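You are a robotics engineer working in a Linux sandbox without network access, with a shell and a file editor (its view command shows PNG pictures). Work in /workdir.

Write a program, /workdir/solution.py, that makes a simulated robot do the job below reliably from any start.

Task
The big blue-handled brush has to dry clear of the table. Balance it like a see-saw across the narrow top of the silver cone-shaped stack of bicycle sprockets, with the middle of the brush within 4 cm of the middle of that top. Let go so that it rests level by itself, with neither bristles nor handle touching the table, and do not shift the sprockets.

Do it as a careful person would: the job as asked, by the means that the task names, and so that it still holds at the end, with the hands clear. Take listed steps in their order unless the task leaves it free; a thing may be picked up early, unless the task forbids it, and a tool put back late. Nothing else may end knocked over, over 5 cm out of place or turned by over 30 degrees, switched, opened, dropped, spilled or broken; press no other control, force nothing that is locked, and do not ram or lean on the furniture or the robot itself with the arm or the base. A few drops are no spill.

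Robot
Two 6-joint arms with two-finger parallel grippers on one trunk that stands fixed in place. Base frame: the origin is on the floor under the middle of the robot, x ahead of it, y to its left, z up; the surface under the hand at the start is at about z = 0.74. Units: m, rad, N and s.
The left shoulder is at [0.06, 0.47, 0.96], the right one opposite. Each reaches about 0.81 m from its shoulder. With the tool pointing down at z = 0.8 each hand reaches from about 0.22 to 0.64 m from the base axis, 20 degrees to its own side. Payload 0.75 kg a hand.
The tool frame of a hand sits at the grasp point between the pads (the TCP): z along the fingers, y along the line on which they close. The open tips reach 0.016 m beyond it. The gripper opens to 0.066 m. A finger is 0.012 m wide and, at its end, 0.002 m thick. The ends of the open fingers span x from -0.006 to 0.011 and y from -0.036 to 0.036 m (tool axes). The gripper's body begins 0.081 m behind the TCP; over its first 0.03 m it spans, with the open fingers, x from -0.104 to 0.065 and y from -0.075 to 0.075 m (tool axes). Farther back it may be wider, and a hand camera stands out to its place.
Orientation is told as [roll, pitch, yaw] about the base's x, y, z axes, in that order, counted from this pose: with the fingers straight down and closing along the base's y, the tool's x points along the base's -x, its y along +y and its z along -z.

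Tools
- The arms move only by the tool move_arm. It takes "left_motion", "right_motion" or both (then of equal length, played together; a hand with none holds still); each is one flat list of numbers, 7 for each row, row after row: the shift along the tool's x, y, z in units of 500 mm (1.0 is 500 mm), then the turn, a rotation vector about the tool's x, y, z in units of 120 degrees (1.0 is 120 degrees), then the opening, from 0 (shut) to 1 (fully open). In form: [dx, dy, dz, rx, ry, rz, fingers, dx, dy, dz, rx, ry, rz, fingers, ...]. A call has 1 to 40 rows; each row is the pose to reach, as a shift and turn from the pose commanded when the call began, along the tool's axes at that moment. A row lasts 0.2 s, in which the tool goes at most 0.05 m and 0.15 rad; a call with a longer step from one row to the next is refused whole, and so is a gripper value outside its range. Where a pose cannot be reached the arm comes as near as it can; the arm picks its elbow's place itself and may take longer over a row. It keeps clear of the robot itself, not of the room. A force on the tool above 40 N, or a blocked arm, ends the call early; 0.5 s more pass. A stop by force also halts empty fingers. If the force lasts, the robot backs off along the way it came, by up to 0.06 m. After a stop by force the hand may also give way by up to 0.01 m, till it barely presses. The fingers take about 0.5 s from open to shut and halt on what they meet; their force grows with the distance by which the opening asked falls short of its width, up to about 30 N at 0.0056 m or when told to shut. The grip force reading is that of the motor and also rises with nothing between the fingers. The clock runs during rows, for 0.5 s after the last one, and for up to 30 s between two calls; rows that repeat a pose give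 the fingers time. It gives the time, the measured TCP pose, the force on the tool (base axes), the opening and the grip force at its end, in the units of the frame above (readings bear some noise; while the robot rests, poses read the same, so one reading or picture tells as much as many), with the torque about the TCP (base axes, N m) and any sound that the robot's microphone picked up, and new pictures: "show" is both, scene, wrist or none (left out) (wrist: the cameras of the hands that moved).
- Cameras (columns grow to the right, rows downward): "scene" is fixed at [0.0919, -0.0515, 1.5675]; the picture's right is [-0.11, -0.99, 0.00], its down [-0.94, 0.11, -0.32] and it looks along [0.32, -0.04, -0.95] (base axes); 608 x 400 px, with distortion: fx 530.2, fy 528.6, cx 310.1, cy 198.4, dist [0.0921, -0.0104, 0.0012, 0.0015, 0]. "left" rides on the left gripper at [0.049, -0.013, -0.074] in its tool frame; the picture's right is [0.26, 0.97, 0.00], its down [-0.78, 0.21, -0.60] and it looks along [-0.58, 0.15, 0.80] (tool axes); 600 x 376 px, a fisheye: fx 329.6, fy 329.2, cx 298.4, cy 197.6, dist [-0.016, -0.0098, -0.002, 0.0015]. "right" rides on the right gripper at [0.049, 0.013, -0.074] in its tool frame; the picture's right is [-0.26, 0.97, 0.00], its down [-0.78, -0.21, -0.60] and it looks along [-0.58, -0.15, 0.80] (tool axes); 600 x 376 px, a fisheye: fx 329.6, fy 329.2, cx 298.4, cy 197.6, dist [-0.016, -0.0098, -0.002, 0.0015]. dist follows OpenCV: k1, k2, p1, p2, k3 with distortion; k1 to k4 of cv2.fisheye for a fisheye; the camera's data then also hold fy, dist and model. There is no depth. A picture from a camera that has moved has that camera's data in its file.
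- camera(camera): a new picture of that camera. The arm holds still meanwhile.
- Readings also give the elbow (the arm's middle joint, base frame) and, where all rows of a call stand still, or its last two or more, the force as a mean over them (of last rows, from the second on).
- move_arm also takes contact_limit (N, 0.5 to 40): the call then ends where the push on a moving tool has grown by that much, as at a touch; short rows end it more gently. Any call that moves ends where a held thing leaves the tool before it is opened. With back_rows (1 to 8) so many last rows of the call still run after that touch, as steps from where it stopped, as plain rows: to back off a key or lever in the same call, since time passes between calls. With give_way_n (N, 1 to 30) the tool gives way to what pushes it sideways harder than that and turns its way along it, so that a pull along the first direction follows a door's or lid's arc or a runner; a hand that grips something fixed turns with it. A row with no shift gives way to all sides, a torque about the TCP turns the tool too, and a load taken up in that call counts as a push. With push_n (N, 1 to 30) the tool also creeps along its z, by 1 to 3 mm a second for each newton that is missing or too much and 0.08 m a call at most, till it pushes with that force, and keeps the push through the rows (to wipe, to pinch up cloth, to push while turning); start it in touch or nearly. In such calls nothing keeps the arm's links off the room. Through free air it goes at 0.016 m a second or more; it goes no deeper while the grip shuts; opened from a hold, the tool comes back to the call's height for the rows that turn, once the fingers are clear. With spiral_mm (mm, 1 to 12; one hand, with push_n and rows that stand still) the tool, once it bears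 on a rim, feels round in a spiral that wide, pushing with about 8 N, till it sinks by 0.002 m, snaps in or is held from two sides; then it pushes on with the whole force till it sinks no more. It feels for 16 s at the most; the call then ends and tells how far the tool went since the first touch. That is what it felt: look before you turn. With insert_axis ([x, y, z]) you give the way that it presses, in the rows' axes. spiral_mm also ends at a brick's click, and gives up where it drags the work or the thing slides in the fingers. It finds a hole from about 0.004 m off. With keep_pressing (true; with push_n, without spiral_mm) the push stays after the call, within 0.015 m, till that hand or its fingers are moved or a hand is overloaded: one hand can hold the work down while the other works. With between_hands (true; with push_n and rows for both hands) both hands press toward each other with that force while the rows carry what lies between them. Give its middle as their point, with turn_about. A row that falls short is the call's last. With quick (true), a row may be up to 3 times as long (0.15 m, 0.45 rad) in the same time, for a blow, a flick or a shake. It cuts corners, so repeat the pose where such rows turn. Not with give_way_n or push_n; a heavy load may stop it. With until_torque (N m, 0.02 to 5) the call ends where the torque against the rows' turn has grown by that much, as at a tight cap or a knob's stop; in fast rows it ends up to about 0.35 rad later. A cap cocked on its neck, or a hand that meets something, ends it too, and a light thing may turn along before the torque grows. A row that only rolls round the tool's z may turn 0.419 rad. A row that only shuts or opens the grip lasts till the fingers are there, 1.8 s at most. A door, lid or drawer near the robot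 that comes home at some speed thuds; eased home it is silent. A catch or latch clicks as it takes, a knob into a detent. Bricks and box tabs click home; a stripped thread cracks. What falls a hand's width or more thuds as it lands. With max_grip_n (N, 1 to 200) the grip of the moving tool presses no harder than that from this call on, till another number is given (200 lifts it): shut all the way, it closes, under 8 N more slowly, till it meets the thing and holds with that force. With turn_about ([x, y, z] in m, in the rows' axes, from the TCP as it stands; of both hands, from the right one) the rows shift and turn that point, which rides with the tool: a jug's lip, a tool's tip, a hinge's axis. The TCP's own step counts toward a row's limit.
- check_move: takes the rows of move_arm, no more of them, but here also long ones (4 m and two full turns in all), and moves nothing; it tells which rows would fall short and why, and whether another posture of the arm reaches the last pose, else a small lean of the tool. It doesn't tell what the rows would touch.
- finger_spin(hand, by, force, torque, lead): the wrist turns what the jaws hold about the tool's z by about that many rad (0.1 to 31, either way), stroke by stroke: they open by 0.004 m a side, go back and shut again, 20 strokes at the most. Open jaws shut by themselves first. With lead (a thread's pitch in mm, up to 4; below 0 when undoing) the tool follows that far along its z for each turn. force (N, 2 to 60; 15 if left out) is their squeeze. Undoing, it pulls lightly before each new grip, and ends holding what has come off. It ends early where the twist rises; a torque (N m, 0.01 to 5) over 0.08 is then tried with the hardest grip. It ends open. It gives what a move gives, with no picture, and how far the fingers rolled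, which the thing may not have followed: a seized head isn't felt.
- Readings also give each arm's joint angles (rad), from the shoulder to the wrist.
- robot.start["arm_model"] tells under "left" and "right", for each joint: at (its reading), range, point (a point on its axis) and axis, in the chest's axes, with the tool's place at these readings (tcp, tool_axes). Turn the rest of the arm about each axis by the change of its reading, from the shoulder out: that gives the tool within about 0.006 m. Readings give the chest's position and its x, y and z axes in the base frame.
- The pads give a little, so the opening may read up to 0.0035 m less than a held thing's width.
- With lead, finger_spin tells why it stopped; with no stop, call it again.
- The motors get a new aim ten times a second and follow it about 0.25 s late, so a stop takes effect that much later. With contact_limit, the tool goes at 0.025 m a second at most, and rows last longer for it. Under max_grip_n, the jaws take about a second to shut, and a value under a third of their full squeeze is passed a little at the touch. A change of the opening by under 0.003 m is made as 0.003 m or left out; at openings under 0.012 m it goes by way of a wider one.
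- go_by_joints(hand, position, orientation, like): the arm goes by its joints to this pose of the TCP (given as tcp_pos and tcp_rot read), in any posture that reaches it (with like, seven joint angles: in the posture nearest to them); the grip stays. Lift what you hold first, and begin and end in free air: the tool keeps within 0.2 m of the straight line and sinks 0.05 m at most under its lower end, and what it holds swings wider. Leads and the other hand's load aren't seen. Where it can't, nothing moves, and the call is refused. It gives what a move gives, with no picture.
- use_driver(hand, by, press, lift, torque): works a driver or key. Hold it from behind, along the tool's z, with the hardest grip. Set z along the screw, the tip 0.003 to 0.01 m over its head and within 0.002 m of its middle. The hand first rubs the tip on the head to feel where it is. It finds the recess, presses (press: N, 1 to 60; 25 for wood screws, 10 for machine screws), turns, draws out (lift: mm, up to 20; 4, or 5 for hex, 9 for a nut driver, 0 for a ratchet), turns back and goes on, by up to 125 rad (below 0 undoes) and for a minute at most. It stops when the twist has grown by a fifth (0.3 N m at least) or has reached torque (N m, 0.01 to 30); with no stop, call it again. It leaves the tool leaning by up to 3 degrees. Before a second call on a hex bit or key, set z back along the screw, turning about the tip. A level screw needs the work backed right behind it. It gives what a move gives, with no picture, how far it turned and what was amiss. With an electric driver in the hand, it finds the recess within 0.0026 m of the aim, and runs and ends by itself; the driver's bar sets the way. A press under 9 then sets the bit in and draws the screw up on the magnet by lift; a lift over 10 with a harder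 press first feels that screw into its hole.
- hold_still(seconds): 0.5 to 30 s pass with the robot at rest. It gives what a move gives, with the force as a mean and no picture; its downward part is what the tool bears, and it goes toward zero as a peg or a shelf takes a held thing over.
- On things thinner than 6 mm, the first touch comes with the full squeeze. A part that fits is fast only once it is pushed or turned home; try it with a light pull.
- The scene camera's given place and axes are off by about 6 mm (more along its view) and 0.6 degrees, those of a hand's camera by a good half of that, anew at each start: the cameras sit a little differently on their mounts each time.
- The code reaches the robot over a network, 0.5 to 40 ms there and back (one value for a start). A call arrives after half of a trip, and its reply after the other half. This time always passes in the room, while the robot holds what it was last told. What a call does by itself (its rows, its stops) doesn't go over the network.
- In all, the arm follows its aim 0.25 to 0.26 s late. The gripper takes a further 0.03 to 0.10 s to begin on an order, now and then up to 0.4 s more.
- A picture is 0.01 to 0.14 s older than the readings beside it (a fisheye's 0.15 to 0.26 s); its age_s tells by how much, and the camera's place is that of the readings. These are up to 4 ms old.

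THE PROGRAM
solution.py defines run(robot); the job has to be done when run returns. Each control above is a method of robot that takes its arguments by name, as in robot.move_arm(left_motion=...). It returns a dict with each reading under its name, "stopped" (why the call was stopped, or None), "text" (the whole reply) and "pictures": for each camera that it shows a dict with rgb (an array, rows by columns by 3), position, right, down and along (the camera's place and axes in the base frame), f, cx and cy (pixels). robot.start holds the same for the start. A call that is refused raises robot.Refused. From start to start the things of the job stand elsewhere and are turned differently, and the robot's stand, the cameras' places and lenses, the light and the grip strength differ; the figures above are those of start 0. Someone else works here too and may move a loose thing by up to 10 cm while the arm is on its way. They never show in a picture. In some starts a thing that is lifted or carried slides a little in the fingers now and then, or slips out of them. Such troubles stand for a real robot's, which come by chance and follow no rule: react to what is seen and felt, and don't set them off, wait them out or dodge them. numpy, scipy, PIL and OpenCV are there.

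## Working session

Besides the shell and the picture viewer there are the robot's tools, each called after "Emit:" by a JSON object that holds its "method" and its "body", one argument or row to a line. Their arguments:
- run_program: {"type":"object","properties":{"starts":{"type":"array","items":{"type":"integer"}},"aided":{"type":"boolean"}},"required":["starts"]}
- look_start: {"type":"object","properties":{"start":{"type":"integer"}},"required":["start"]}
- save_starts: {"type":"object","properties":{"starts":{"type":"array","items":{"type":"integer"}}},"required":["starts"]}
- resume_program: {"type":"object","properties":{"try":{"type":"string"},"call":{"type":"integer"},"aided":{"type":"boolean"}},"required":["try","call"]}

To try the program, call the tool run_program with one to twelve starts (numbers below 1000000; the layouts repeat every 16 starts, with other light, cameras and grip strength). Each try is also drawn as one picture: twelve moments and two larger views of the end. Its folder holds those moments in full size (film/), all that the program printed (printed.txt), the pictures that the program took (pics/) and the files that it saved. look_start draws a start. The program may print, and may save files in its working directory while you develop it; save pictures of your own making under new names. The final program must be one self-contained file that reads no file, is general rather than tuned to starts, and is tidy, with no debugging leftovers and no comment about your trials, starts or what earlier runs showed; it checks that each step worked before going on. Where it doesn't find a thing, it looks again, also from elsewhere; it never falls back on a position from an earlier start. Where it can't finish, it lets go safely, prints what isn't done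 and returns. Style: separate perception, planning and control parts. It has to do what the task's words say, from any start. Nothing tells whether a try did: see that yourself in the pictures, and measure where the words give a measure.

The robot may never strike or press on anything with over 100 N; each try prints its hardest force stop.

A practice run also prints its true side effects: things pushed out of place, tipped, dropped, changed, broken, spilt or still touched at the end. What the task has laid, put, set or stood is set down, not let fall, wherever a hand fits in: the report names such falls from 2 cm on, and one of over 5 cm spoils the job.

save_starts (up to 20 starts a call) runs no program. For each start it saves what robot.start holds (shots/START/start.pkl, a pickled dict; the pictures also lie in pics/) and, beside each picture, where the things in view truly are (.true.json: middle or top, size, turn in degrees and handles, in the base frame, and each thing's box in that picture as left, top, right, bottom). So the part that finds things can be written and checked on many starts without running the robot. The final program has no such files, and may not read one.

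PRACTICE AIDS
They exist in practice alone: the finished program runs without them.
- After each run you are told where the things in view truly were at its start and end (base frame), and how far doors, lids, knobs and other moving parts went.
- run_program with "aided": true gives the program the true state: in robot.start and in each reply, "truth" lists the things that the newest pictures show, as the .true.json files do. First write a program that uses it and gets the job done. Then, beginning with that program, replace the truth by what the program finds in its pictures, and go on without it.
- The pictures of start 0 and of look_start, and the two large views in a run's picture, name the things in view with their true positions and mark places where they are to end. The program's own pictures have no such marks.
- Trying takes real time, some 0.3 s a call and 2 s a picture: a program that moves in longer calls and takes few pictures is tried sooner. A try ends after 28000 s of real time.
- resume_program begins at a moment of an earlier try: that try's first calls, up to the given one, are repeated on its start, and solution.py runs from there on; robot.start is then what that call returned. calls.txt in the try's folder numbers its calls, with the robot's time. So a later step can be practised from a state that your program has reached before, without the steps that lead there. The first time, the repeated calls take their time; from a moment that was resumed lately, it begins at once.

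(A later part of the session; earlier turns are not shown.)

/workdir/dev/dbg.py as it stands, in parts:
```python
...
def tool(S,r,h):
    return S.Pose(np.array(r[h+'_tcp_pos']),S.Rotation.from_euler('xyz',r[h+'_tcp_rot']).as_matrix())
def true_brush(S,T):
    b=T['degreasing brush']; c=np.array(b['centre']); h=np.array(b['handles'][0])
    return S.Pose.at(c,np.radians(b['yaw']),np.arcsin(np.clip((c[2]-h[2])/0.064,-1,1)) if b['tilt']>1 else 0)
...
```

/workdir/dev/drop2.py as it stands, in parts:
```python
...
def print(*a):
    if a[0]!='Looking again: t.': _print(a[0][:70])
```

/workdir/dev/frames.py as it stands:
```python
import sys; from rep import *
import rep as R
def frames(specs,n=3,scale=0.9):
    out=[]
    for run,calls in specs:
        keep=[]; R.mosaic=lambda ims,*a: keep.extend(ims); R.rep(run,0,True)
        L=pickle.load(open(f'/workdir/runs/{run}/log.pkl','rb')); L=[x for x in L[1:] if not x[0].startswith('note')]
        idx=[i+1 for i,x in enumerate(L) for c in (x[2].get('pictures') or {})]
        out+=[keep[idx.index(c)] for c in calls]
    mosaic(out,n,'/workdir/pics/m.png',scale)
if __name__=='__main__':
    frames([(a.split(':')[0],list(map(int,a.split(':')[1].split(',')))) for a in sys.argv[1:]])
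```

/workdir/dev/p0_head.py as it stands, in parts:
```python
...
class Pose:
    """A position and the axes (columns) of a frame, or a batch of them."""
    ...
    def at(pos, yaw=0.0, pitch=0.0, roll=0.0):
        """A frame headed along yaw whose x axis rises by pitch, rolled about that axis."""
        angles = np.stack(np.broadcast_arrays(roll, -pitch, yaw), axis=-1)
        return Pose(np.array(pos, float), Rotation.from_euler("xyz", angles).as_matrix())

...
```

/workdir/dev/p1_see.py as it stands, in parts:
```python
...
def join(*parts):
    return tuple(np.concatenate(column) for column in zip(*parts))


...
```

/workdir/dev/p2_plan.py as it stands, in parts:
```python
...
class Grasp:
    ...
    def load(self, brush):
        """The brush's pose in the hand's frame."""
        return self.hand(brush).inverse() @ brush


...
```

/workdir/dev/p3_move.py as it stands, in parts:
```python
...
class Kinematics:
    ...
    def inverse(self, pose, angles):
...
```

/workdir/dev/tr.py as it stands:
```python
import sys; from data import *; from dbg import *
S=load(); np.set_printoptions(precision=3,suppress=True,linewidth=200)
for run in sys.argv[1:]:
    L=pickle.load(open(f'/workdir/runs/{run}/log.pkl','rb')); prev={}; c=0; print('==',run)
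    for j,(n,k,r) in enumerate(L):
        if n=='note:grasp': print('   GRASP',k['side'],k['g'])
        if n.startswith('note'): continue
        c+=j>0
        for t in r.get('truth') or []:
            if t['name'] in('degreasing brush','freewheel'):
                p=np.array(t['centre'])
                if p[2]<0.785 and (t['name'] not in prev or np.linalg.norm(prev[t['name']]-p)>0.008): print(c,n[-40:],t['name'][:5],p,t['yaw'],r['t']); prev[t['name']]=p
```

Emit:
{"method": "run_program", "body": {
  "starts": [0,1,9,11,15,10],
  "aided": true
}}

```text
start 0: the program ran to its end; ended at 520 s after 362 calls; force stops 0; side effects: none; picture: runs/020_start0/film.png
truly, at the start (base frame, m): degreasing brush middle [0.385, -0.129, 0.748], turned 14.0 degrees; freewheel middle [0.425, 0.001, 0.757], turned -92.0 degrees; freewheel sprockets middle [0.425, 0.001, 0.752], turned to 0.0 degrees (shut 0.0, open 360.0); grease brush middle [0.38, 0.22, 0.746], turned -10.0 degrees; plus key middle [0.566, -0.154, 0.785], slid to -0.0 (shut 0.0, open 0.002); power key middle [0.553, -0.156, 0.771], slid to -0.0 (shut 0.0, open 0.002); display lead middle [0.573, -0.061, 0.752]; minus key middle [0.54, -0.158, 0.757], slid to -0.0 (shut 0.0, open 0.002); handlebar display middle [0.583, -0.181, 0.767], turned -90.0 degrees; display plug middle [0.575, 0.296, 0.744], turned 180.0 degrees; throttle grip middle [0.654, -0.069, 0.76], turned to -0.0 degrees (shut 0.0, open 65.0); zip slider middle [0.608, -0.287, 0.765], slid to 0.0 (shut 0.0, open 0.197); throttle lead middle [0.714, 0.152, 0.744]; twist throttle middle [0.73, -0.065, 0.761], turned -78.0 degrees; left clamp screw middle [0.713, -0.165, 0.75], turned to 0.0 degrees (shut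 0.0, open 360.0); hose clamp middle [0.719, -0.146, 0.75], turned -90.0 degrees
truly, at the end (base frame, m): degreasing brush middle [0.423, 0.004, 0.782], turned -61.0 degrees; freewheel middle [0.425, 0.001, 0.757], turned -92.0 degrees; grease brush middle [0.38, 0.22, 0.746], turned -10.0 degrees; display plug middle [0.575, 0.296, 0.744], turned 180.0 degrees; zip slider middle [0.608, -0.287, 0.765], slid to 0.0 (shut 0.0, open 0.197); handlebar display middle [0.583, -0.181, 0.767], turned -90.0 degrees; minus key middle [0.54, -0.158, 0.757], slid to -0.0 (shut 0.0, open 0.002); power key middle [0.553, -0.156, 0.771], slid to -0.0 (shut 0.0, open 0.002); plus key middle [0.566, -0.154, 0.785], slid to -0.0 (shut 0.0, open 0.002); case lid middle [0.718, -0.362, 0.78], turned to -0.0 degrees (shut 0.0, open 170.0); zip case middle [0.718, -0.362, 0.754], turned -78.0 degrees
truly, parts that move: freewheel sprockets turns from 0 (shut) to 360 (open) degrees: 0 at the start, -0.6 to 3.7 on the way, 3.7 at the end; plus key slides from 0 (shut) to 2 (open) mm: -0 at the start, -0 to -0 on the way, -0 at the end; power key slides from 0 (shut) to 2 (open) mm: -0 at the start, -0 to -0 on the way, -0 at the end; minus key slides from 0 (shut) to 2 (open) mm: -0 at the start, -0 to -0 on the way, -0 at the end; throttle grip turns from 0 (shut) to 65 (open) degrees: -0 at the start, -0 to -0 on the way, -0 at the end; zip slider slides from 0 (shut) to 197 (open) mm: 0 at the start, 0 to 0 on the way, 0 at the end; left clamp screw turns from 0 (shut) to 360 (open) degrees: 0 at the start, 0 to 0 on the way, 0 at the end; case lid turns from 0 (shut) to 170 (open) degrees: -0 at the start, -0 to -0 on the way, -0 at the end
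Looking again: the brush has moved.
Done: the brush rests level on the sprocket stack.

start 1: the program ran to its end; ended at 441 s after 312 calls; force stops 0; side effects: none; picture: runs/020_start1/film.png
truly, at the start (base frame, m): degreasing brush middle [0.345, -0.159, 0.748], turned -15.0 degrees; freewheel middle [0.38, 0.075, 0.757], turned 46.0 degrees; freewheel sprockets middle [0.38, 0.075, 0.752], turned to 0.0 degrees (shut 0.0, open 360.0); grease brush middle [0.38, 0.22, 0.746], turned -10.0 degrees; plus key middle [0.566, -0.154, 0.785], slid to -0.0 (shut 0.0, open 0.002); power key middle [0.553, -0.156, 0.771], slid to -0.0 (shut 0.0, open 0.002); minus key middle [0.54, -0.157, 0.757], slid to -0.0 (shut 0.0, open 0.002); handlebar display middle [0.583, -0.181, 0.767], turned -90.0 degrees; display lead middle [0.573, -0.061, 0.752]; zip slider middle [0.608, -0.287, 0.765], slid to 0.0 (shut 0.0, open 0.197); display plug middle [0.575, 0.296, 0.744], turned 180.0 degrees; throttle grip middle [0.654, -0.069, 0.76], turned to -0.0 degrees (shut 0.0, open 65.0); throttle lead middle [0.714, 0.153, 0.744]; case lid middle [0.718, -0.362, 0.78], turned to -0.0 degrees (shut 0.0, open 170.0); twist throttle middle [0.73, -0.065, 0.761], turned -78.0 degrees; hose clamp middle [0.719, -0.146, 0.75], turned -90.0 degrees
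truly, at the end (base frame, m): degreasing brush middle [0.376, 0.078, 0.782], turned -57.0 degrees; freewheel middle [0.375, 0.075, 0.757], turned 46.0 degrees; grease brush middle [0.38, 0.222, 0.746], turned -9.0 degrees; display plug middle [0.575, 0.296, 0.744], turned 180.0 degrees; zip slider middle [0.608, -0.287, 0.765], slid to 0.0 (shut 0.0, open 0.197); handlebar display middle [0.583, -0.181, 0.767], turned -90.0 degrees; minus key middle [0.54, -0.157, 0.757], slid to -0.0 (shut 0.0, open 0.002); power key middle [0.553, -0.156, 0.771], slid to -0.0 (shut 0.0, open 0.002); plus key middle [0.566, -0.154, 0.785], slid to -0.0 (shut 0.0, open 0.002); case lid middle [0.718, -0.362, 0.78], turned to -0.0 degrees (shut 0.0, open 170.0); freewheel sprockets middle [0.375, 0.075, 0.752], turned to 7.2 degrees (shut 0.0, open 360.0); zip case middle [0.718, -0.362, 0.754], turned -78.0 degrees
truly, parts that move: freewheel sprockets turns from 0 (shut) to 360 (open) degrees: 0 at the start, -0.3 to 7.5 on the way, 7.2 at the end; plus key slides from 0 (shut) to 2 (open) mm: -0 at the start, -0 to -0 on the way, -0 at the end; power key slides from 0 (shut) to 2 (open) mm: -0 at the start, -0 to -0 on the way, -0 at the end; minus key slides from 0 (shut) to 2 (open) mm: -0 at the start, -0 to -0 on the way, -0 at the end; zip slider slides from 0 (shut) to 197 (open) mm: 0 at the start, 0 to 0 on the way, 0 at the end; throttle grip turns from 0 (shut) to 65 (open) degrees: -0 at the start, -0 to -0 on the way, -0 at the end; case lid turns from 0 (shut) to 170 (open) degrees: -0 at the start, -0 to -0 on the way, -0 at the end; right clamp screw turns from 0 (shut) to 360 (open) degrees: -0 at the start, -0 to -0 on the way, -0 at the end
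Looking again: the left arm stopped (stopped in row 3 (left hand): the
Done: the brush rests level on the sprocket stack.

start 9: the program ran to its end; ended at 90 s after 73 calls; force stops 0; side effects: none; picture: runs/020_start9/film.png
truly, at the start (base frame, m): degreasing brush middle [0.347, -0.133, 0.748], turned 42.0 degrees; freewheel middle [0.42, 0.022, 0.757], turned -7.0 degrees; freewheel sprockets middle [0.42, 0.022, 0.752], turned to 0.0 degrees (shut 0.0, open 360.0); grease brush middle [0.38, 0.27, 0.746], turned -10.0 degrees; zip slider middle [0.608, -0.237, 0.765], slid to 0.0 (shut 0.0, open 0.197); handlebar display middle [0.583, -0.131, 0.767], turned -90.0 degrees; plus key middle [0.566, -0.104, 0.785], slid to -0.0 (shut 0.0, open 0.002); power key middle [0.553, -0.106, 0.771], slid to -0.0 (shut 0.0, open 0.002); minus key middle [0.54, -0.108, 0.757], slid to -0.0 (shut 0.0, open 0.002); display lead middle [0.573, -0.011, 0.752]; case lid middle [0.718, -0.312, 0.78], turned to -0.0 degrees (shut 0.0, open 170.0); throttle grip middle [0.654, -0.019, 0.76], turned to -0.0 degrees (shut 0.0, open 65.0); zip case middle [0.718, -0.312, 0.754], turned -78.0 degrees; left clamp screw middle [0.713, -0.115, 0.75], turned to 0.0 degrees (shut 0.0, open 360.0); right clamp screw middle [0.742, -0.18, 0.75], turned to -0.0 degrees (shut 0.0, open 360.0); hose clamp middle [0.719, -0.096, 0.75], turned -90.0 degrees
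truly, at the end (base frame, m): degreasing brush middle [0.487, -0.02, 0.752], turned -143.0 degrees; freewheel middle [0.42, 0.022, 0.757], turned -7.0 degrees; grease brush middle [0.38, 0.27, 0.746], turned -10.0 degrees; display plug middle [0.575, 0.346, 0.744], turned 180.0 degrees; zip slider middle [0.608, -0.237, 0.765], slid to 0.0 (shut 0.0, open 0.197); handlebar display middle [0.583, -0.131, 0.767], turned -90.0 degrees; case lid middle [0.718, -0.312, 0.78], turned to -0.0 degrees (shut 0.0, open 170.0)
truly, parts that move: freewheel sprockets turns from 0 (shut) to 360 (open) degrees: 0 at the start, -0.2 to 0 on the way, -0.2 at the end; zip slider slides from 0 (shut) to 197 (open) mm: 0 at the start, 0 to 0 on the way, 0 at the end; plus key slides from 0 (shut) to 2 (open) mm: -0 at the start, -0 to -0 on the way, -0 at the end; power key slides from 0 (shut) to 2 (open) mm: -0 at the start, -0 to -0 on the way, -0 at the end; minus key slides from 0 (shut) to 2 (open) mm: -0 at the start, -0 to -0 on the way, -0 at the end; case lid turns from 0 (shut) to 170 (open) degrees: -0 at the start, -0 to -0 on the way, -0 at the end; throttle grip turns from 0 (shut) to 65 (open) degrees: -0 at the start, -0 to -0 on the way, -0 at the end; left clamp screw turns from 0 (shut) to 360 (open) degrees: 0 at the start, 0 to 0 on the way, 0 at the end
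Looking again: the brush has moved.
Looking again: no hand can take the brush to the stack.
Looking again: no hand can take the brush to the stack.
Looking again: no hand can take the brush to the stack.
Looking again: no hand can take the brush to the stack.
Looking again: no hand can take the brush to the stack.
Looking again: no hand can take the brush to the stack.
Looking again: no hand can take the brush to the stack.
Looking again: no hand can take the brush to the stack.
Looking again: no hand can take the brush to the stack.
Looking again: no hand can take the brush to the stack.
Looking again: no hand can take the brush to the stack.
Looking again: no hand can take the brush to the stack.
Looking again: no hand can take the brush to the stack.
Looking again: no hand can take the brush to the stack.
Looking again: no hand can take the brush to the stack.
Looking again: no hand can take the brush to the stack.
Looking again: no hand can take the brush to the stack.
Looking again: no hand can take the brush to the stack.
Looking again: no hand can take the brush to the stack.
Looking again: no hand can take the brush to the stack.
Looking again: no hand can take the brush to the stack.
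Looking again: no hand can take the brush to the stack.
Looking again: no hand can take the brush to the stack.
Looking again: no hand can take the brush to the stack.
Looking again: no hand can take the brush to the stack.
Looking again: no hand can take the brush to the stack.
Looking again: no hand can take the brush to the stack.
Looking again: no hand can take the brush to the stack.
Looking again: no hand can take the brush to the stack.
Looking again: no hand can take the brush to the stack.
Looking again: no hand can take the brush to the stack.
Looking again: no hand can take the brush to the stack.
Not done: the brush is not balanced on the sprocket stack.

start 11: the program ran to its end; ended at 539 s after 348 calls; force stops 0; side effects: wash brush tipped; brush was pushed out of place; freewheel was pushed out of place; picture: runs/020_start11/film.png
truly, at the start (base frame, m): degreasing brush middle [0.392, -0.232, 0.748], turned 155.0 degrees; freewheel middle [0.373, 0.012, 0.757], turned -46.0 degrees; freewheel sprockets middle [0.373, 0.012, 0.752], turned to 0.0 degrees (shut 0.0, open 360.0); grease brush middle [0.43, 0.22, 0.746], turned -10.0 degrees; display lead middle [0.623, -0.061, 0.752]; power key middle [0.603, -0.156, 0.771], slid to -0.0 (shut 0.0, open 0.002); plus key middle [0.616, -0.154, 0.785], slid to -0.0 (shut 0.0, open 0.002); minus key middle [0.59, -0.157, 0.757], slid to -0.0 (shut 0.0, open 0.002); throttle grip middle [0.704, -0.069, 0.76], turned to -0.0 degrees (shut 0.0, open 65.0); handlebar display middle [0.633, -0.181, 0.767], turned -90.0 degrees; display plug middle [0.625, 0.296, 0.744], turned 180.0 degrees; zip slider middle [0.658, -0.287, 0.765], slid to 0.0 (shut 0.0, open 0.197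); throttle lead middle [0.764, 0.153, 0.744]; twist throttle middle [0.78, -0.065, 0.761], turned -78.0 degrees; torque arm middle [0.778, -0.135, 0.742], turned -90.0 degrees; hose clamp middle [0.769, -0.146, 0.75], turned -90.0 degrees
truly, at the end (base frame, m): degreasing brush middle [0.344, -0.022, 0.781], turned -77.0 degrees; freewheel middle [0.347, -0.027, 0.757], turned -99.0 degrees; grease brush middle [0.435, 0.215, 0.746], turned 79.0 degrees; display plug middle [0.625, 0.296, 0.744], turned 180.0 degrees; zip slider middle [0.658, -0.287, 0.765], slid to 0.0 (shut 0.0, open 0.197); handlebar display middle [0.633, -0.181, 0.767], turned -90.0 degrees; minus key middle [0.59, -0.157, 0.757], slid to -0.0 (shut 0.0, open 0.002); power key middle [0.603, -0.156, 0.771], slid to -0.0 (shut 0.0, open 0.002); plus key middle [0.616, -0.154, 0.785], slid to -0.0 (shut 0.0, open 0.002)
truly, parts that move: freewheel sprockets turns from 0 (shut) to 360 (open) degrees: 0 at the start, -9 to 0 on the way, -8.7 at the end; power key slides from 0 (shut) to 2 (open) mm: -0 at the start, -0 to -0 on the way, -0 at the end; plus key slides from 0 (shut) to 2 (open) mm: -0 at the start, -0 to -0 on the way, -0 at the end; minus key slides from 0 (shut) to 2 (open) mm: -0 at the start, -0 to -0 on the way, -0 at the end; throttle grip turns from 0 (shut) to 65 (open) degrees: -0 at the start, -0 to -0 on the way, -0 at the end; zip slider slides from 0 (shut) to 197 (open) mm: 0 at the start, 0 to 0 on the way, 0 at the end; case lid turns from 0 (shut) to 170 (open) degrees: -0 at the start, -0 to -0 on the way, -0 at the end; left clamp screw turns from 0 (shut) to 360 (open) degrees: 0 at the start, 0 to 0 on the way, 0 at the end
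Looking again: the brush does not sit in the fingers.
Looking again: the brush does not sit in the fingers.
Looking again: the brush does not sit in the fingers.
Looking again: the left arm stopped (stopped in row 4 (left hand): the
Done: the brush rests level on the sprocket stack.

start 15: the program ran to its end; ended at 516 s after 344 calls; force stops 0; side effects: wash brush tipped; picture: runs/020_start15/film.png
truly, at the start (base frame, m): degreasing brush middle [0.357, -0.259, 0.748], turned 147.0 degrees; freewheel middle [0.383, -0.029, 0.757], turned -169.0 degrees; freewheel sprockets middle [0.383, -0.029, 0.752], turned to 0.0 degrees (shut 0.0, open 360.0); minus key middle [0.54, -0.107, 0.757], slid to -0.0 (shut 0.0, open 0.002); zip slider middle [0.608, -0.237, 0.765], slid to 0.0 (shut 0.0, open 0.197); power key middle [0.553, -0.106, 0.771], slid to -0.0 (shut 0.0, open 0.002); plus key middle [0.566, -0.104, 0.785], slid to -0.0 (shut 0.0, open 0.002); display lead middle [0.573, -0.011, 0.752]; handlebar display middle [0.583, -0.131, 0.767], turned -90.0 degrees; grease brush middle [0.38, 0.27, 0.746], turned -10.0 degrees; case lid middle [0.718, -0.312, 0.78], turned to -0.0 degrees (shut 0.0, open 170.0); zip case middle [0.718, -0.312, 0.754], turned -78.0 degrees; throttle grip middle [0.654, -0.019, 0.76], turned to -0.0 degrees (shut 0.0, open 65.0)
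truly, at the end (base frame, m): degreasing brush middle [0.383, -0.044, 0.781], turned 58.0 degrees; freewheel middle [0.386, -0.037, 0.757], turned -169.0 degrees; grease brush middle [0.38, 0.27, 0.746], turned -10.0 degrees; display plug middle [0.575, 0.346, 0.744], turned 180.0 degrees; zip slider middle [0.608, -0.237, 0.765], slid to 0.0 (shut 0.0, open 0.197); handlebar display middle [0.583, -0.131, 0.767], turned -90.0 degrees; case lid middle [0.718, -0.312, 0.78], turned to -0.0 degrees (shut 0.0, open 170.0)
truly, parts that move: freewheel sprockets turns from 0 (shut) to 360 (open) degrees: 0 at the start, -0.6 to 3.3 on the way, 3.3 at the end; minus key slides from 0 (shut) to 2 (open) mm: -0 at the start, -0 to -0 on the way, -0 at the end; zip slider slides from 0 (shut) to 197 (open) mm: 0 at the start, 0 to 0 on the way, 0 at the end; power key slides from 0 (shut) to 2 (open) mm: -0 at the start, -0 to -0 on the way, -0 at the end; plus key slides from 0 (shut) to 2 (open) mm: -0 at the start, -0 to -0 on the way, -0 at the end; case lid turns from 0 (shut) to 170 (open) degrees: -0 at the start, -0 to -0 on the way, -0 at the end; throttle grip turns from 0 (shut) to 65 (open) degrees: -0 at the start, -0 to -0 on the way, -0 at the end; right clamp screw turns from 0 (shut) to 360 (open) degrees: -0 at the start, -0 to -0 on the way, -0 at the end
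Looking again: the brush has moved.
Looking again: the right arm stopped (stopped in row 3 (right hand): t
Looking again: the brush has moved.
Looking again: the brush does not sit in the fingers.
Looking again: the right arm stopped (stopped in row 20 (right hand): 
Done: the brush rests level on the sprocket stack.

start 10: the program ran to its end; ended at 520 s after 388 calls; force stops 0; side effects: none; picture: runs/020_start10/film.png
truly, at the start (base frame, m): degreasing brush middle [0.291, -0.143, 0.748], turned -149.0 degrees; freewheel middle [0.395, 0.116, 0.757], turned 14.0 degrees; freewheel sprockets middle [0.395, 0.116, 0.752], turned to 0.0 degrees (shut 0.0, open 360.0); zip slider middle [0.608, -0.187, 0.765], slid to 0.0 (shut 0.0, open 0.197); grease brush middle [0.38, 0.32, 0.746], turned -10.0 degrees; handlebar display middle [0.583, -0.081, 0.767], turned -90.0 degrees; plus key middle [0.566, -0.054, 0.785], slid to -0.0 (shut 0.0, open 0.002); power key middle [0.553, -0.056, 0.771], slid to -0.0 (shut 0.0, open 0.002); minus key middle [0.54, -0.058, 0.757], slid to -0.0 (shut 0.0, open 0.002); display lead middle [0.573, 0.039, 0.752]; case lid middle [0.718, -0.262, 0.78], turned to -0.0 degrees (shut 0.0, open 170.0); zip case middle [0.718, -0.262, 0.754], turned -78.0 degrees; throttle grip middle [0.654, 0.031, 0.76], turned to -0.0 degrees (shut 0.0, open 65.0); hose clamp middle [0.749, -0.111, 0.75], turned -90.0 degrees; axle plate middle [0.751, -0.117, 0.742], turned -90.0 degrees; hose clamp middle [0.719, -0.046, 0.75], turned -90.0 degrees
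truly, at the end (base frame, m): degreasing brush middle [0.373, 0.123, 0.782], turned -36.0 degrees; freewheel middle [0.382, 0.121, 0.757], turned 15.0 degrees; grease brush middle [0.381, 0.322, 0.746], turned -16.0 degrees; display plug middle [0.575, 0.396, 0.744], turned 180.0 degrees; freewheel sprockets middle [0.382, 0.121, 0.752], turned to 25.5 degrees (shut 0.0, open 360.0); cut-off brake middle [0.618, -0.708, 0.756], turned -90.0 degrees; zip slider middle [0.608, -0.187, 0.765], slid to 0.0 (shut 0.0, open 0.197)
truly, parts that move: freewheel sprockets turns from 0 (shut) to 360 (open) degrees: 0 at the start, 0 to 25.5 on the way, 25.5 at the end; zip slider slides from 0 (shut) to 197 (open) mm: 0 at the start, 0 to 0 on the way, 0 at the end; plus key slides from 0 (shut) to 2 (open) mm: -0 at the start, -0 to -0 on the way, -0 at the end; power key slides from 0 (shut) to 2 (open) mm: -0 at the start, -0 to -0 on the way, -0 at the end; minus key slides from 0 (shut) to 2 (open) mm: -0 at the start, -0 to -0 on the way, -0 at the end; case lid turns from 0 (shut) to 170 (open) degrees: -0 at the start, -0 to -0 on the way, -0 at the end; throttle grip turns from 0 (shut) to 65 (open) degrees: -0 at the start, -0 to -0 on the way, -0 at the end; left clamp band turns from 0 (shut) to 15 (open) degrees: -0 at the start, -0 to -0 on the way, -0 at the end
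Looking again: the left arm stopped (stopped in row 11 (left hand): th
Done: the brush rests level on the sprocket stack.
```

```bash
cd /workdir/dev; python3 s4.py '020*'; cat > s5.py <<'E'
import sys,pickle,glob; import numpy as np
np.set_printoptions(precision=0,suppress=True)
for f in sorted(glob.glob(f'/workdir/runs/{sys.argv[1]}/log.pkl')):
    L=pickle.load(open(f,'rb')); prev={}; call=0; print(f.split('/')[-2]); T={}; since={}
    for j,(n,k,r) in enumerate(L):
        if n=='note:grasp': g=(k['side'],k['g'])
        if n.startswith('note'): continue
        call+=j>0
        for t in r.get('truth') or []: T[t['name']]=t
        for t in r.get('truth') or []:
            if t['name'] in('freewheel','grease brush'):
                p=np.r_[np.array(t['centre'])*1000,t['yaw']]; q=prev.get(t['name'],p)
                if np.abs(p-q).max()>2.5:
                    b=T['degreasing brush']; print('  ',since[t['name']],'-',call,n.split(':')[1].replace('advance/','').replace('_pk/','')[:28],t['name'][:6],p-q,g,'tilt',b['tilt'])
                prev[t['name']]=p; since[t['name']]=call
E
python3 s5.py '020*'
```

```text
020_start0 axi+n -46:15 | lat+f -33:180 | axi+f -38:17 | lat+n -34:0 | axi+f -94:0 | lat+n 17:12 | axi+n -42:16 | lat+f 22:11 | axi+f -117:0 | lat+n -39:1 | axi+f -90:0 | lat+n 35:15
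020_start1 axi+f -24:3 | lat+f 31:174 | lat+n 31:6 | axi+f -27:4 | lat+n -33:28 | axi+n -40:17 | lat+f -55:0 | axi+f -90:11 | lat+f 64:27 | axi-f -59:16 | lat+f 62:3
020_start10 axi+f -68:13 | lat+f 15:3 | axi+f -40:17 | lat+n 20:28 | axi+f -49:15 | lat+n -21:1 | axi+f -93:1 | lat+f 27:26 | axi+f -33:17 | lat+n -28:1 | axi+f -84:16 | lat+f -63:0
020_start11 axi+f -39:15 | lat+f -44:0 | axi+f -100:0 | lat+n 52:0 | axi+f -113:9 | lat+f -22:0 | axi+f -99:0 | lat-f 44:0 | axi+f -88:0 | lat+f 23:179
020_start15 axi+f -105:10 | lat+f -50:1 | axi+f -46:14 | lat+f 54:0 | axi+f -62:14 | axi+n -59:14 | lat+f 30:179 | axi+f -118:1 | lat-f 50:2
020_start9 axi+f -92:11
020_start0
020_start1
   99 - 100 pick/_line_up/reach/_mv/move freewh [-3.  0.  0.  0.] ('left', (0.03, 1, 0.26, 0.0)) tilt 1
020_start10
   144 - 145 pick/_line_up/reach/_mv/move freewh [-10.   4.   0.   1.] ('left', (0.03, 1, 0.0, 0.0)) tilt 176
   206 - 207 _bal/grip grease [ 1.  2.  0. -6.] ('left', (0.03, 1, 0.0, 0.0)) tilt 179
020_start11
   278 - 279 survey/step_aside/travel/_mv grease [ 5. -5.  0. 89.] ('left', (-0.033, 1, 0.0, 0.0)) tilt 23
   281 - 282 _bal/_find_stack/travel/_mv/ freewh [-26. -39.   0. -53.] ('left', (-0.033, 1, 0.0, 0.0)) tilt 17
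020_start15
   226 - 227 survey/step_aside/travel/_mv freewh [ 2. -6.  0. -1.] ('right', (-0.033, 1, -0.26, 0.0)) tilt 24
020_start9
```

```bash
cd /workdir/dev; f(){ python3 rep.py 2 $1 | sed 's#advance/##; s#/_mv/move##; s#_pk/##' | awk -v a=$2 -v b=$3 '($1+0>=a && $1+0<=b) || ($1=="GRASP" && last>=a && last<=b){print} {if($1+0>0) last=$1+0}' | cut -c1-140; }; f 020_start11 268 283; echo; f 020_start15 216 227; echo; f 020_start10 137 147; echo; python3 tr.py 020_start9
```

```text
268 pick/_line_up      brush ok 0.96 129 p -0 r -1 hand@[-34.2   2.5  -4.3] err [ 4.2 -0.   5.4] true z 0.748 p 0 t 0
269   pick/grip 424.0 [ 1.8 -3.6  0.3] z 0.7649 F [-16.1, 16.3, 4.6] w 0.0232
270 pick/_check_load   brush ok 0.88  69 p -0 r -1 hand@[-35.5   1.   -4.8] err [4.  0.1 5.4] true z 0.748 p 0 t 0
271   pick/travel 426.4 [-0.1  0.3 -3.3] z 0.8177 F [-2.9, 1.0, -8.2] w 0.0232
272   pick/travel 427.2 [ 0.2 -0.1 -0.4] z 0.8206 F [-0.4, 0.0, -9.1] w 0.0232
273 pick/_check_load   brush ok 0.99  68 p -22 r -1 hand@[-30.6   1.3  -1. ] err [6.2 0.7 8.9] true z 0.787 p -22 t 23
274   _bal/_find_stack/travel 429.6 [ 0.6 -0.4  0.1] z 0.8764 F [-2.0, 0.8, -10.5] w 0.0231
275   _bal/_find_stack/travel 434.2 [23.3 15.3 14.2] z 0.8365 F [14.4, -18.8, -4.8] w 0.0231
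276   _bal/_find_stack/travel 435.7 [ 0.7 -1.6  2.7] z 0.825 F [11.1, -18.5, -5.1] w 0.0231
277 _bal/_find_stack/_chec brush NO 0.56  40 p -23 r -0 hand@[-34.   -1.1   4.5] err [-0.9  5.4  5.6] true z 0.787 p -23 t 23
278   survey/step_aside/grip 437.9 [ 0.6 -1.3  2.9] z 0.8252 F [9.3, -16.9, -5.1] w 0.0231
279   survey/step_aside/travel 442.6 [-1.6  1.3  1.8] z 0.825 F [13.2, -4.5, -7.4] w 0.023
280 survey                 brush NO 0.26  35 p 17 r 67 err [ 19.  -36.4 -22.9] true z 0.787 p -22 t 23
280 survey                 brush NO 0.23  38 p 17 r -0 err [ 16.6 -32.  -10.9] true z 0.787 p -22 t 23
280 survey                 stack ok 0.91 109 rel [315.1 -57.2 -99.3] z 0.775 true [   4.6 -366.8  -12.2]
281   survey/search/step_aside/grip 444.3 [-2.   2.3  2. ] z 0.8252 F [11.6, -3.8, -4.6] w 0.023
282   _bal/_find_stack/travel 449.5 [-1.9  2.8 -2.3] z 0.82 F [-7.4, 15.7, 1.7] w 0.023
283 _bal/_find_stack/_chec brush ok 0.88  69 p -17 r 1 hand@[-27.6  -2.7   3.4] err [-4.5  7.7  7.2] true z 0.787 p -17 t 17
283 _bal/_find_stack/_chec stack ok 0.97  34 rel [  1.8  13.2 -17.4] z 0.777 true [ -4.2  12.7 -14.9]

216   pick/_line_up/reach 330.7 [0.  0.2 0.5] z 0.7756 F [-3.0, -2.1, 4.5] w 0.0451
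217 pick/_line_up      brush ok 0.95 105 p 14 r -1 hand@[-34.1  -2.2  -4.9] err [-0.9 -3.7 -0.1] true z 0.772 p 14 t 14
218   pick/grip 332.9 [ 0.9  0.2 -0.4] z 0.7747 F [1.9, 3.8, 6.5] w 0.0228
219 pick/_check_load   brush ok 0.95  58 p 14 r -2 hand@[-33.1   0.3  -6.5] err [-2.3 -4.7  0.8] true z 0.772 p 14 t 14
220   pick/travel 335.5 [ 0.2 -2.  -2.6] z 0.8338 F [-1.9, -2.7, -9.6] w 0.0228
221   pick/travel 336.2 [ 0.3 -1.   0.3] z 0.8367 F [-0.4, -2.5, -9.9] w 0.0228
222 pick/_check_load   brush ok 0.99  77 p -18 r -2 hand@[-28.2  -0.2  -0.9] err [-1.3 -7.8  4.3] true z 0.809 p -17 t 19
223   _bal/_find_stack/travel 338.2 [0.1 0.5 2.2] z 0.8683 F [-1.1, -3.2, -9.2] w 0.0228
224   _bal/_find_stack/travel 340.6 [-0.8 -0.1  1.6] z 0.8245 F [-9.8, -14.5, 2.5] w 0.0224
225 _bal/_find_stack/_chec brush NO 0.42  28 p -28 r 0 hand@[-17.   -1.6   3.5] err [ -3.2 -19.8   6.1] true z 0.792 p -25 t 26
226   survey/step_aside/grip 342.8 [0.3 1.  2. ] z 0.8249 F [-9.5, -14.2, 1.8] w 0.0224
227   survey/step_aside/travel 347.1 [ 0.8  1.9 -0.1] z 0.8241 F [13.2, 3.3, -5.3] w 0.0224

137   survey/step_aside/travel 193.2 [ 1.4 -4.5  0.4] z 0.9304 F [13.6, -1.0, -1.8] w 0.0659
138 survey                 brush ok 0.95 134 p 5 r -26 err [-2.4 10.1  6.1] true z 0.756 p 4 t 152
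138 survey                 brush NO 0.52  87 p 17 r 0 err [-3.9  8.7 20. ] true z 0.756 p 4 t 152
138 survey                 stack ok 1.00  91 rel [ -5.2 -53.3  -0.2] z 0.774 true [-10.  -57.4  18.7]
139   inspect/travel 197.1 [-1.7  5.   0.8] z 0.8847 F [-14.9, 12.6, -0.9] w 0.0659
140 inspect                brush ok 0.96 128 p 4 r -28 hand@[-56.1 -40.3 101.9] err [-4.1  3.5  8.1] true z 0.756 p 4 t 152
140 inspect                stack ok 0.92  35 rel [ -7.1 -56.9 -12.4] z 0.779 true [-10.  -57.4  18.7]
 GRASP left (0.03, 1, 0.0, 0.0) [0.3 1.3 1.4] 63
141   pick/travel 199.5 [ 1.3  0.2 -0.5] z 0.8395 F [-16.0, 14.4, 0.9] w 0.0659
142   pick/_line_up/reach 200.7 [ 1.3 -0.7  1.5] z 0.8056 F [4.1, -2.6, 5.2] w 0.0659
143 pick/_line_up      brush ok 0.93  62 p 3 r -30 hand@[ 33.9 -10.9  21.9] err [-5.6  4.   6.7] true z 0.756 p 4 t 152
144   pick/_line_up/reach 202.6 [ 1.5 -2.3  4.2] z 0.7787 F [0.8, 0.5, 7.3] w 0.0656
145   pick/_line_up/reach 203.4 [-1.6  0.4 -2.2] z 0.7723 F [-14.5, 12.7, 4.8] w 0.0659
146   pick/_line_up/reach 204.2 [-0.2  0.1 -2.6] z 0.7719 F [17.7, -14.8, -8.1] w 0.0659
147 pick/_line_up      brush ok 0.96  72 p 1 r -2 hand@[33.2 -7.9  1.2] err [-5.6  5.8  6.1] true z 0.748 p -0 t 176

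== 020_start9
0 start degre [ 0.347 -0.133  0.748] 42.0 0.0
0 start freew [0.42  0.022 0.757] -7.0 0.0
   GRASP right (-0.033, 1, 0.26, 0.0)
8 advance/_pk/pick/_line_up/reach/_mv/move degre [ 0.29  -0.142  0.748] 43.0 13.8
   GRASP right (0.03, 1, -0.26, 0.0)
37 move_arm:advance/_bal/grip degre [ 0.487 -0.02   0.752] -143.0 50.7
```

```bash
cd /workdir/dev; cat > s6.py <<'E'
import sys,pickle,glob,collections; from dbg import *; from data import *
S=load(); np.set_printoptions(precision=0,suppress=True,linewidth=220)
for f in sorted(glob.glob(f'/workdir/runs/{sys.argv[1]}/log.pkl')):
    L=pickle.load(open(f,'rb')); T={}; out=[]; ref=None
    for j,(n,k,r) in enumerate(L):
        if 'left_tcp_pos' in r: last=r
        for t in r.get('truth') or []: T[t['name']]=t
        if n=='note:grasp': ref=None; g=k['g']; side=k['side']; out.append({0.03:'F',-0.033:'N',-0.07:'H'}.get(g[0],'F')+('+' if g[1]>0 else '-')+('L' if g[3] else ''))
        if 'left the tool' in str(r.get('stopped')): out[-1]+='!'
        if n.startswith('move_arm') and '_check_load' in n:
            p=np.degrees((tool(S,last,side).inverse()@S.Pose.at(true_brush(S,T).pos,true_brush(S,T).yaw,true_brush(S,T).pitch)).pitch)
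            if ref is None: ref=p; force=last[side+'_grasp_force']
            elif abs(p-ref)>3: out[-1]+=f'{p-ref:+.0f}'
    print(f.split('/')[-2],force,' '.join(out))
E
python3 s6.py '020*'; python3 s6.py '013*'; python3 s6.py '012*'
```

```text
020_start0 30.6 N++4 N+ F+ F+ N+ F+ N+ H+ N+-34-40 F+ F+ N+ F+ N+ N+-3
020_start1 33.4 F+ F+ N+L-25-38! N+ F+ N+ N+L F+ F+ F+ F- F+ F+
020_start10 31.8 F- F+ F+ F++5 N+-37! N+ F+ N+ F+ F+ H+ F+ N+ F+ F+ F+
020_start11 22.0 F+ N+L F+ F+ N+-3 F+ F+ F++3 F- F+ F+ N+-22-46-39! F+ F+
020_start15 32.8 F+ F+ F+-6 F++6 F+ F+ N+L-31! N+ N+L N+-32-57! F+ F+ F- N+
020_start9 24.2 N+ F+-4Traceback (most recent call last):
  File "/workdir/dev/s6.py", line 8, in <module>
    if n=='note:grasp': ref=None; g=k['g']; side=k['side']; out.append({0.03:'F',-0.033:'N',-0.07:'H'}.get(g[0],'F')+('+' if g[1]>0 else '-')+('L' if g[3] else ''))
                                                                                                                                                      ~^^^
IndexError: tuple index out of range
Traceback (most recent call last):
  File "/workdir/dev/s6.py", line 8, in <module>
    if n=='note:grasp': ref=None; g=k['g']; side=k['side']; out.append({0.03:'F',-0.033:'N',-0.07:'H'}.get(g[0],'F')+('+' if g[1]>0 else '-')+('L' if g[3] else ''))
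                                                                                                                                                      ~^^^
IndexError: tuple index out of range
```

```bash
cd /workdir/dev; python3 frames.py 018_start109:24,106 017_start105:29,73,117 018_start109:55 > /dev/null
```

```text
(no output)
```

View /workdir/pics/m.png

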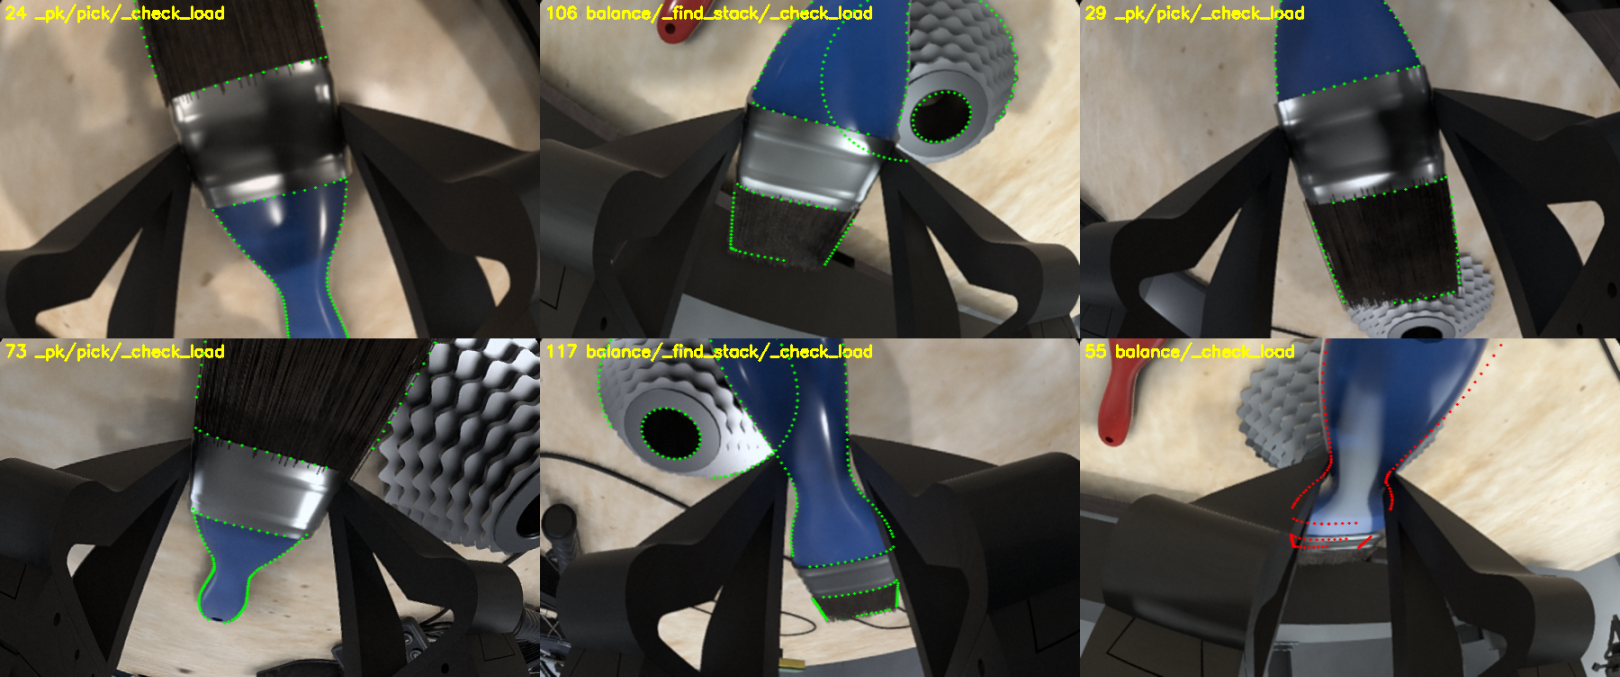

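```bash
cd /workdir/dev; for r in $(ls ../runs | grep -E '^0(12|17|18)'); do python3 rep.py 1 $r | grep -E "GRASP|balance/_check_load +stack" | awk -v r=$r '/GRASP/{g=$2 $3 $4 $5; n=0; next} {n++; if(n==1) printf "%s %s %s %s %s | ", substr(r,10), g, $4,$5,$6}'; done; echo
```

```text
1 right(0.03,1,-0.26) ok 1.00 40 | 11 right(0.03,1,-0.26) ok 0.97 67 | 12 right(0.03,1,-0.26) ok 0.89 67 | 13 left(0.03,1,0.0) ok 1.00 56 | 14 left(0.03,1,0.26) ok 1.00 47 | 15 right(0.03,1,0.26) ok 0.98 54 | 4 left(0.03,1,0.26) ok 0.96 48 | 5 left(0.03,1,0.26) ok 1.00 41 | 6 left(0.03,1,0.26) ok 0.98 43 | 7 left(0.03,1,0.26) ok 1.00 48 | 8 right(0.03,-1,0.26) NO 0.95 19 | 100 left(0.03,1,0.26, ok 0.88 14 | 101 left(0.03,1,0.0, ok 0.87 20 | 102 left(0.03,1,0.0, ok 0.79 11 | 103 left(0.03,1,0.26, ok 1.00 17 | 104 right(0.03,-1,0.26, ok 0.84 16 | 105 right(-0.033,1,0.26, ok 0.69 22 | 106 left(0.03,1,0.26, ok 0.71 10 | 107 right(0.03,1,-0.26, NO 0.62 13 | 108 right(0.03,1,-0.26, ok 0.83 19 | 109 left(0.03,1,0.0, ok 0.93 14 | 110 left(0.03,1,0.26, ok 1.00 14 | 111 right(0.03,1,0.26, ok 1.00 13 | 112 right(0.03,1,-0.26, ok 0.88 23 | 113 right(0.03,1,-0.26, ok 0.80 20 | 114 right(-0.033,1,0.0, ok 0.69 18 | 115 left(0.03,1,0.26, ok 1.00 13 | 116 left(0.03,-1,0.0, ok 0.75 12 | 117 left(0.03,1,-0.26, ok 0.93 13 | 118 left(0.03,1,0.26, ok 0.88 14 | 119 left(0.03,-1,0.0, ok 0.94 15 | 
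```

```bash
cd /workdir/dev; for r in $(ls ../runs | grep -E '^0(17|18|20)'); do python3 rep.py 1 $r | grep -E "GRASP|balance/_check_l.* stack" | awk -v r=$r '/GRASP/{n=0; next} {n++; if(n==2) printf "%s %s %s %s | ", substr(r,10), $4,$5,$6}'; done; echo; cp p2_plan.py p4_job.py p3_move.py p1b_find.py /tmp/; mkdir -p old2; cp p*.py old2/
```

```text
100 ok 0.95 18 | 101 ok 0.96 26 | 102 ok 1.00 24 | 103 ok 1.00 19 | 104 ok 1.00 17 | 105 ok 0.79 22 | 106 ok 0.80 12 | 107 ok 0.70 19 | 108 ok 1.00 26 | 109 ok 0.78 18 | 110 ok 0.93 13 | 111 ok 0.94 16 | 112 ok 1.00 29 | 113 ok 1.00 27 | 114 ok 0.81 17 | 115 ok 1.00 16 | 116 ok 0.83 15 | 117 ok 1.00 23 | 118 ok 0.88 21 | 119 ok 0.89 17 | 0 ok 0.90 26 | 1 ok 0.96 27 | 10 ok 0.89 17 | 11 NO 0.60 15 | 15 ok 0.93 26 | 
```

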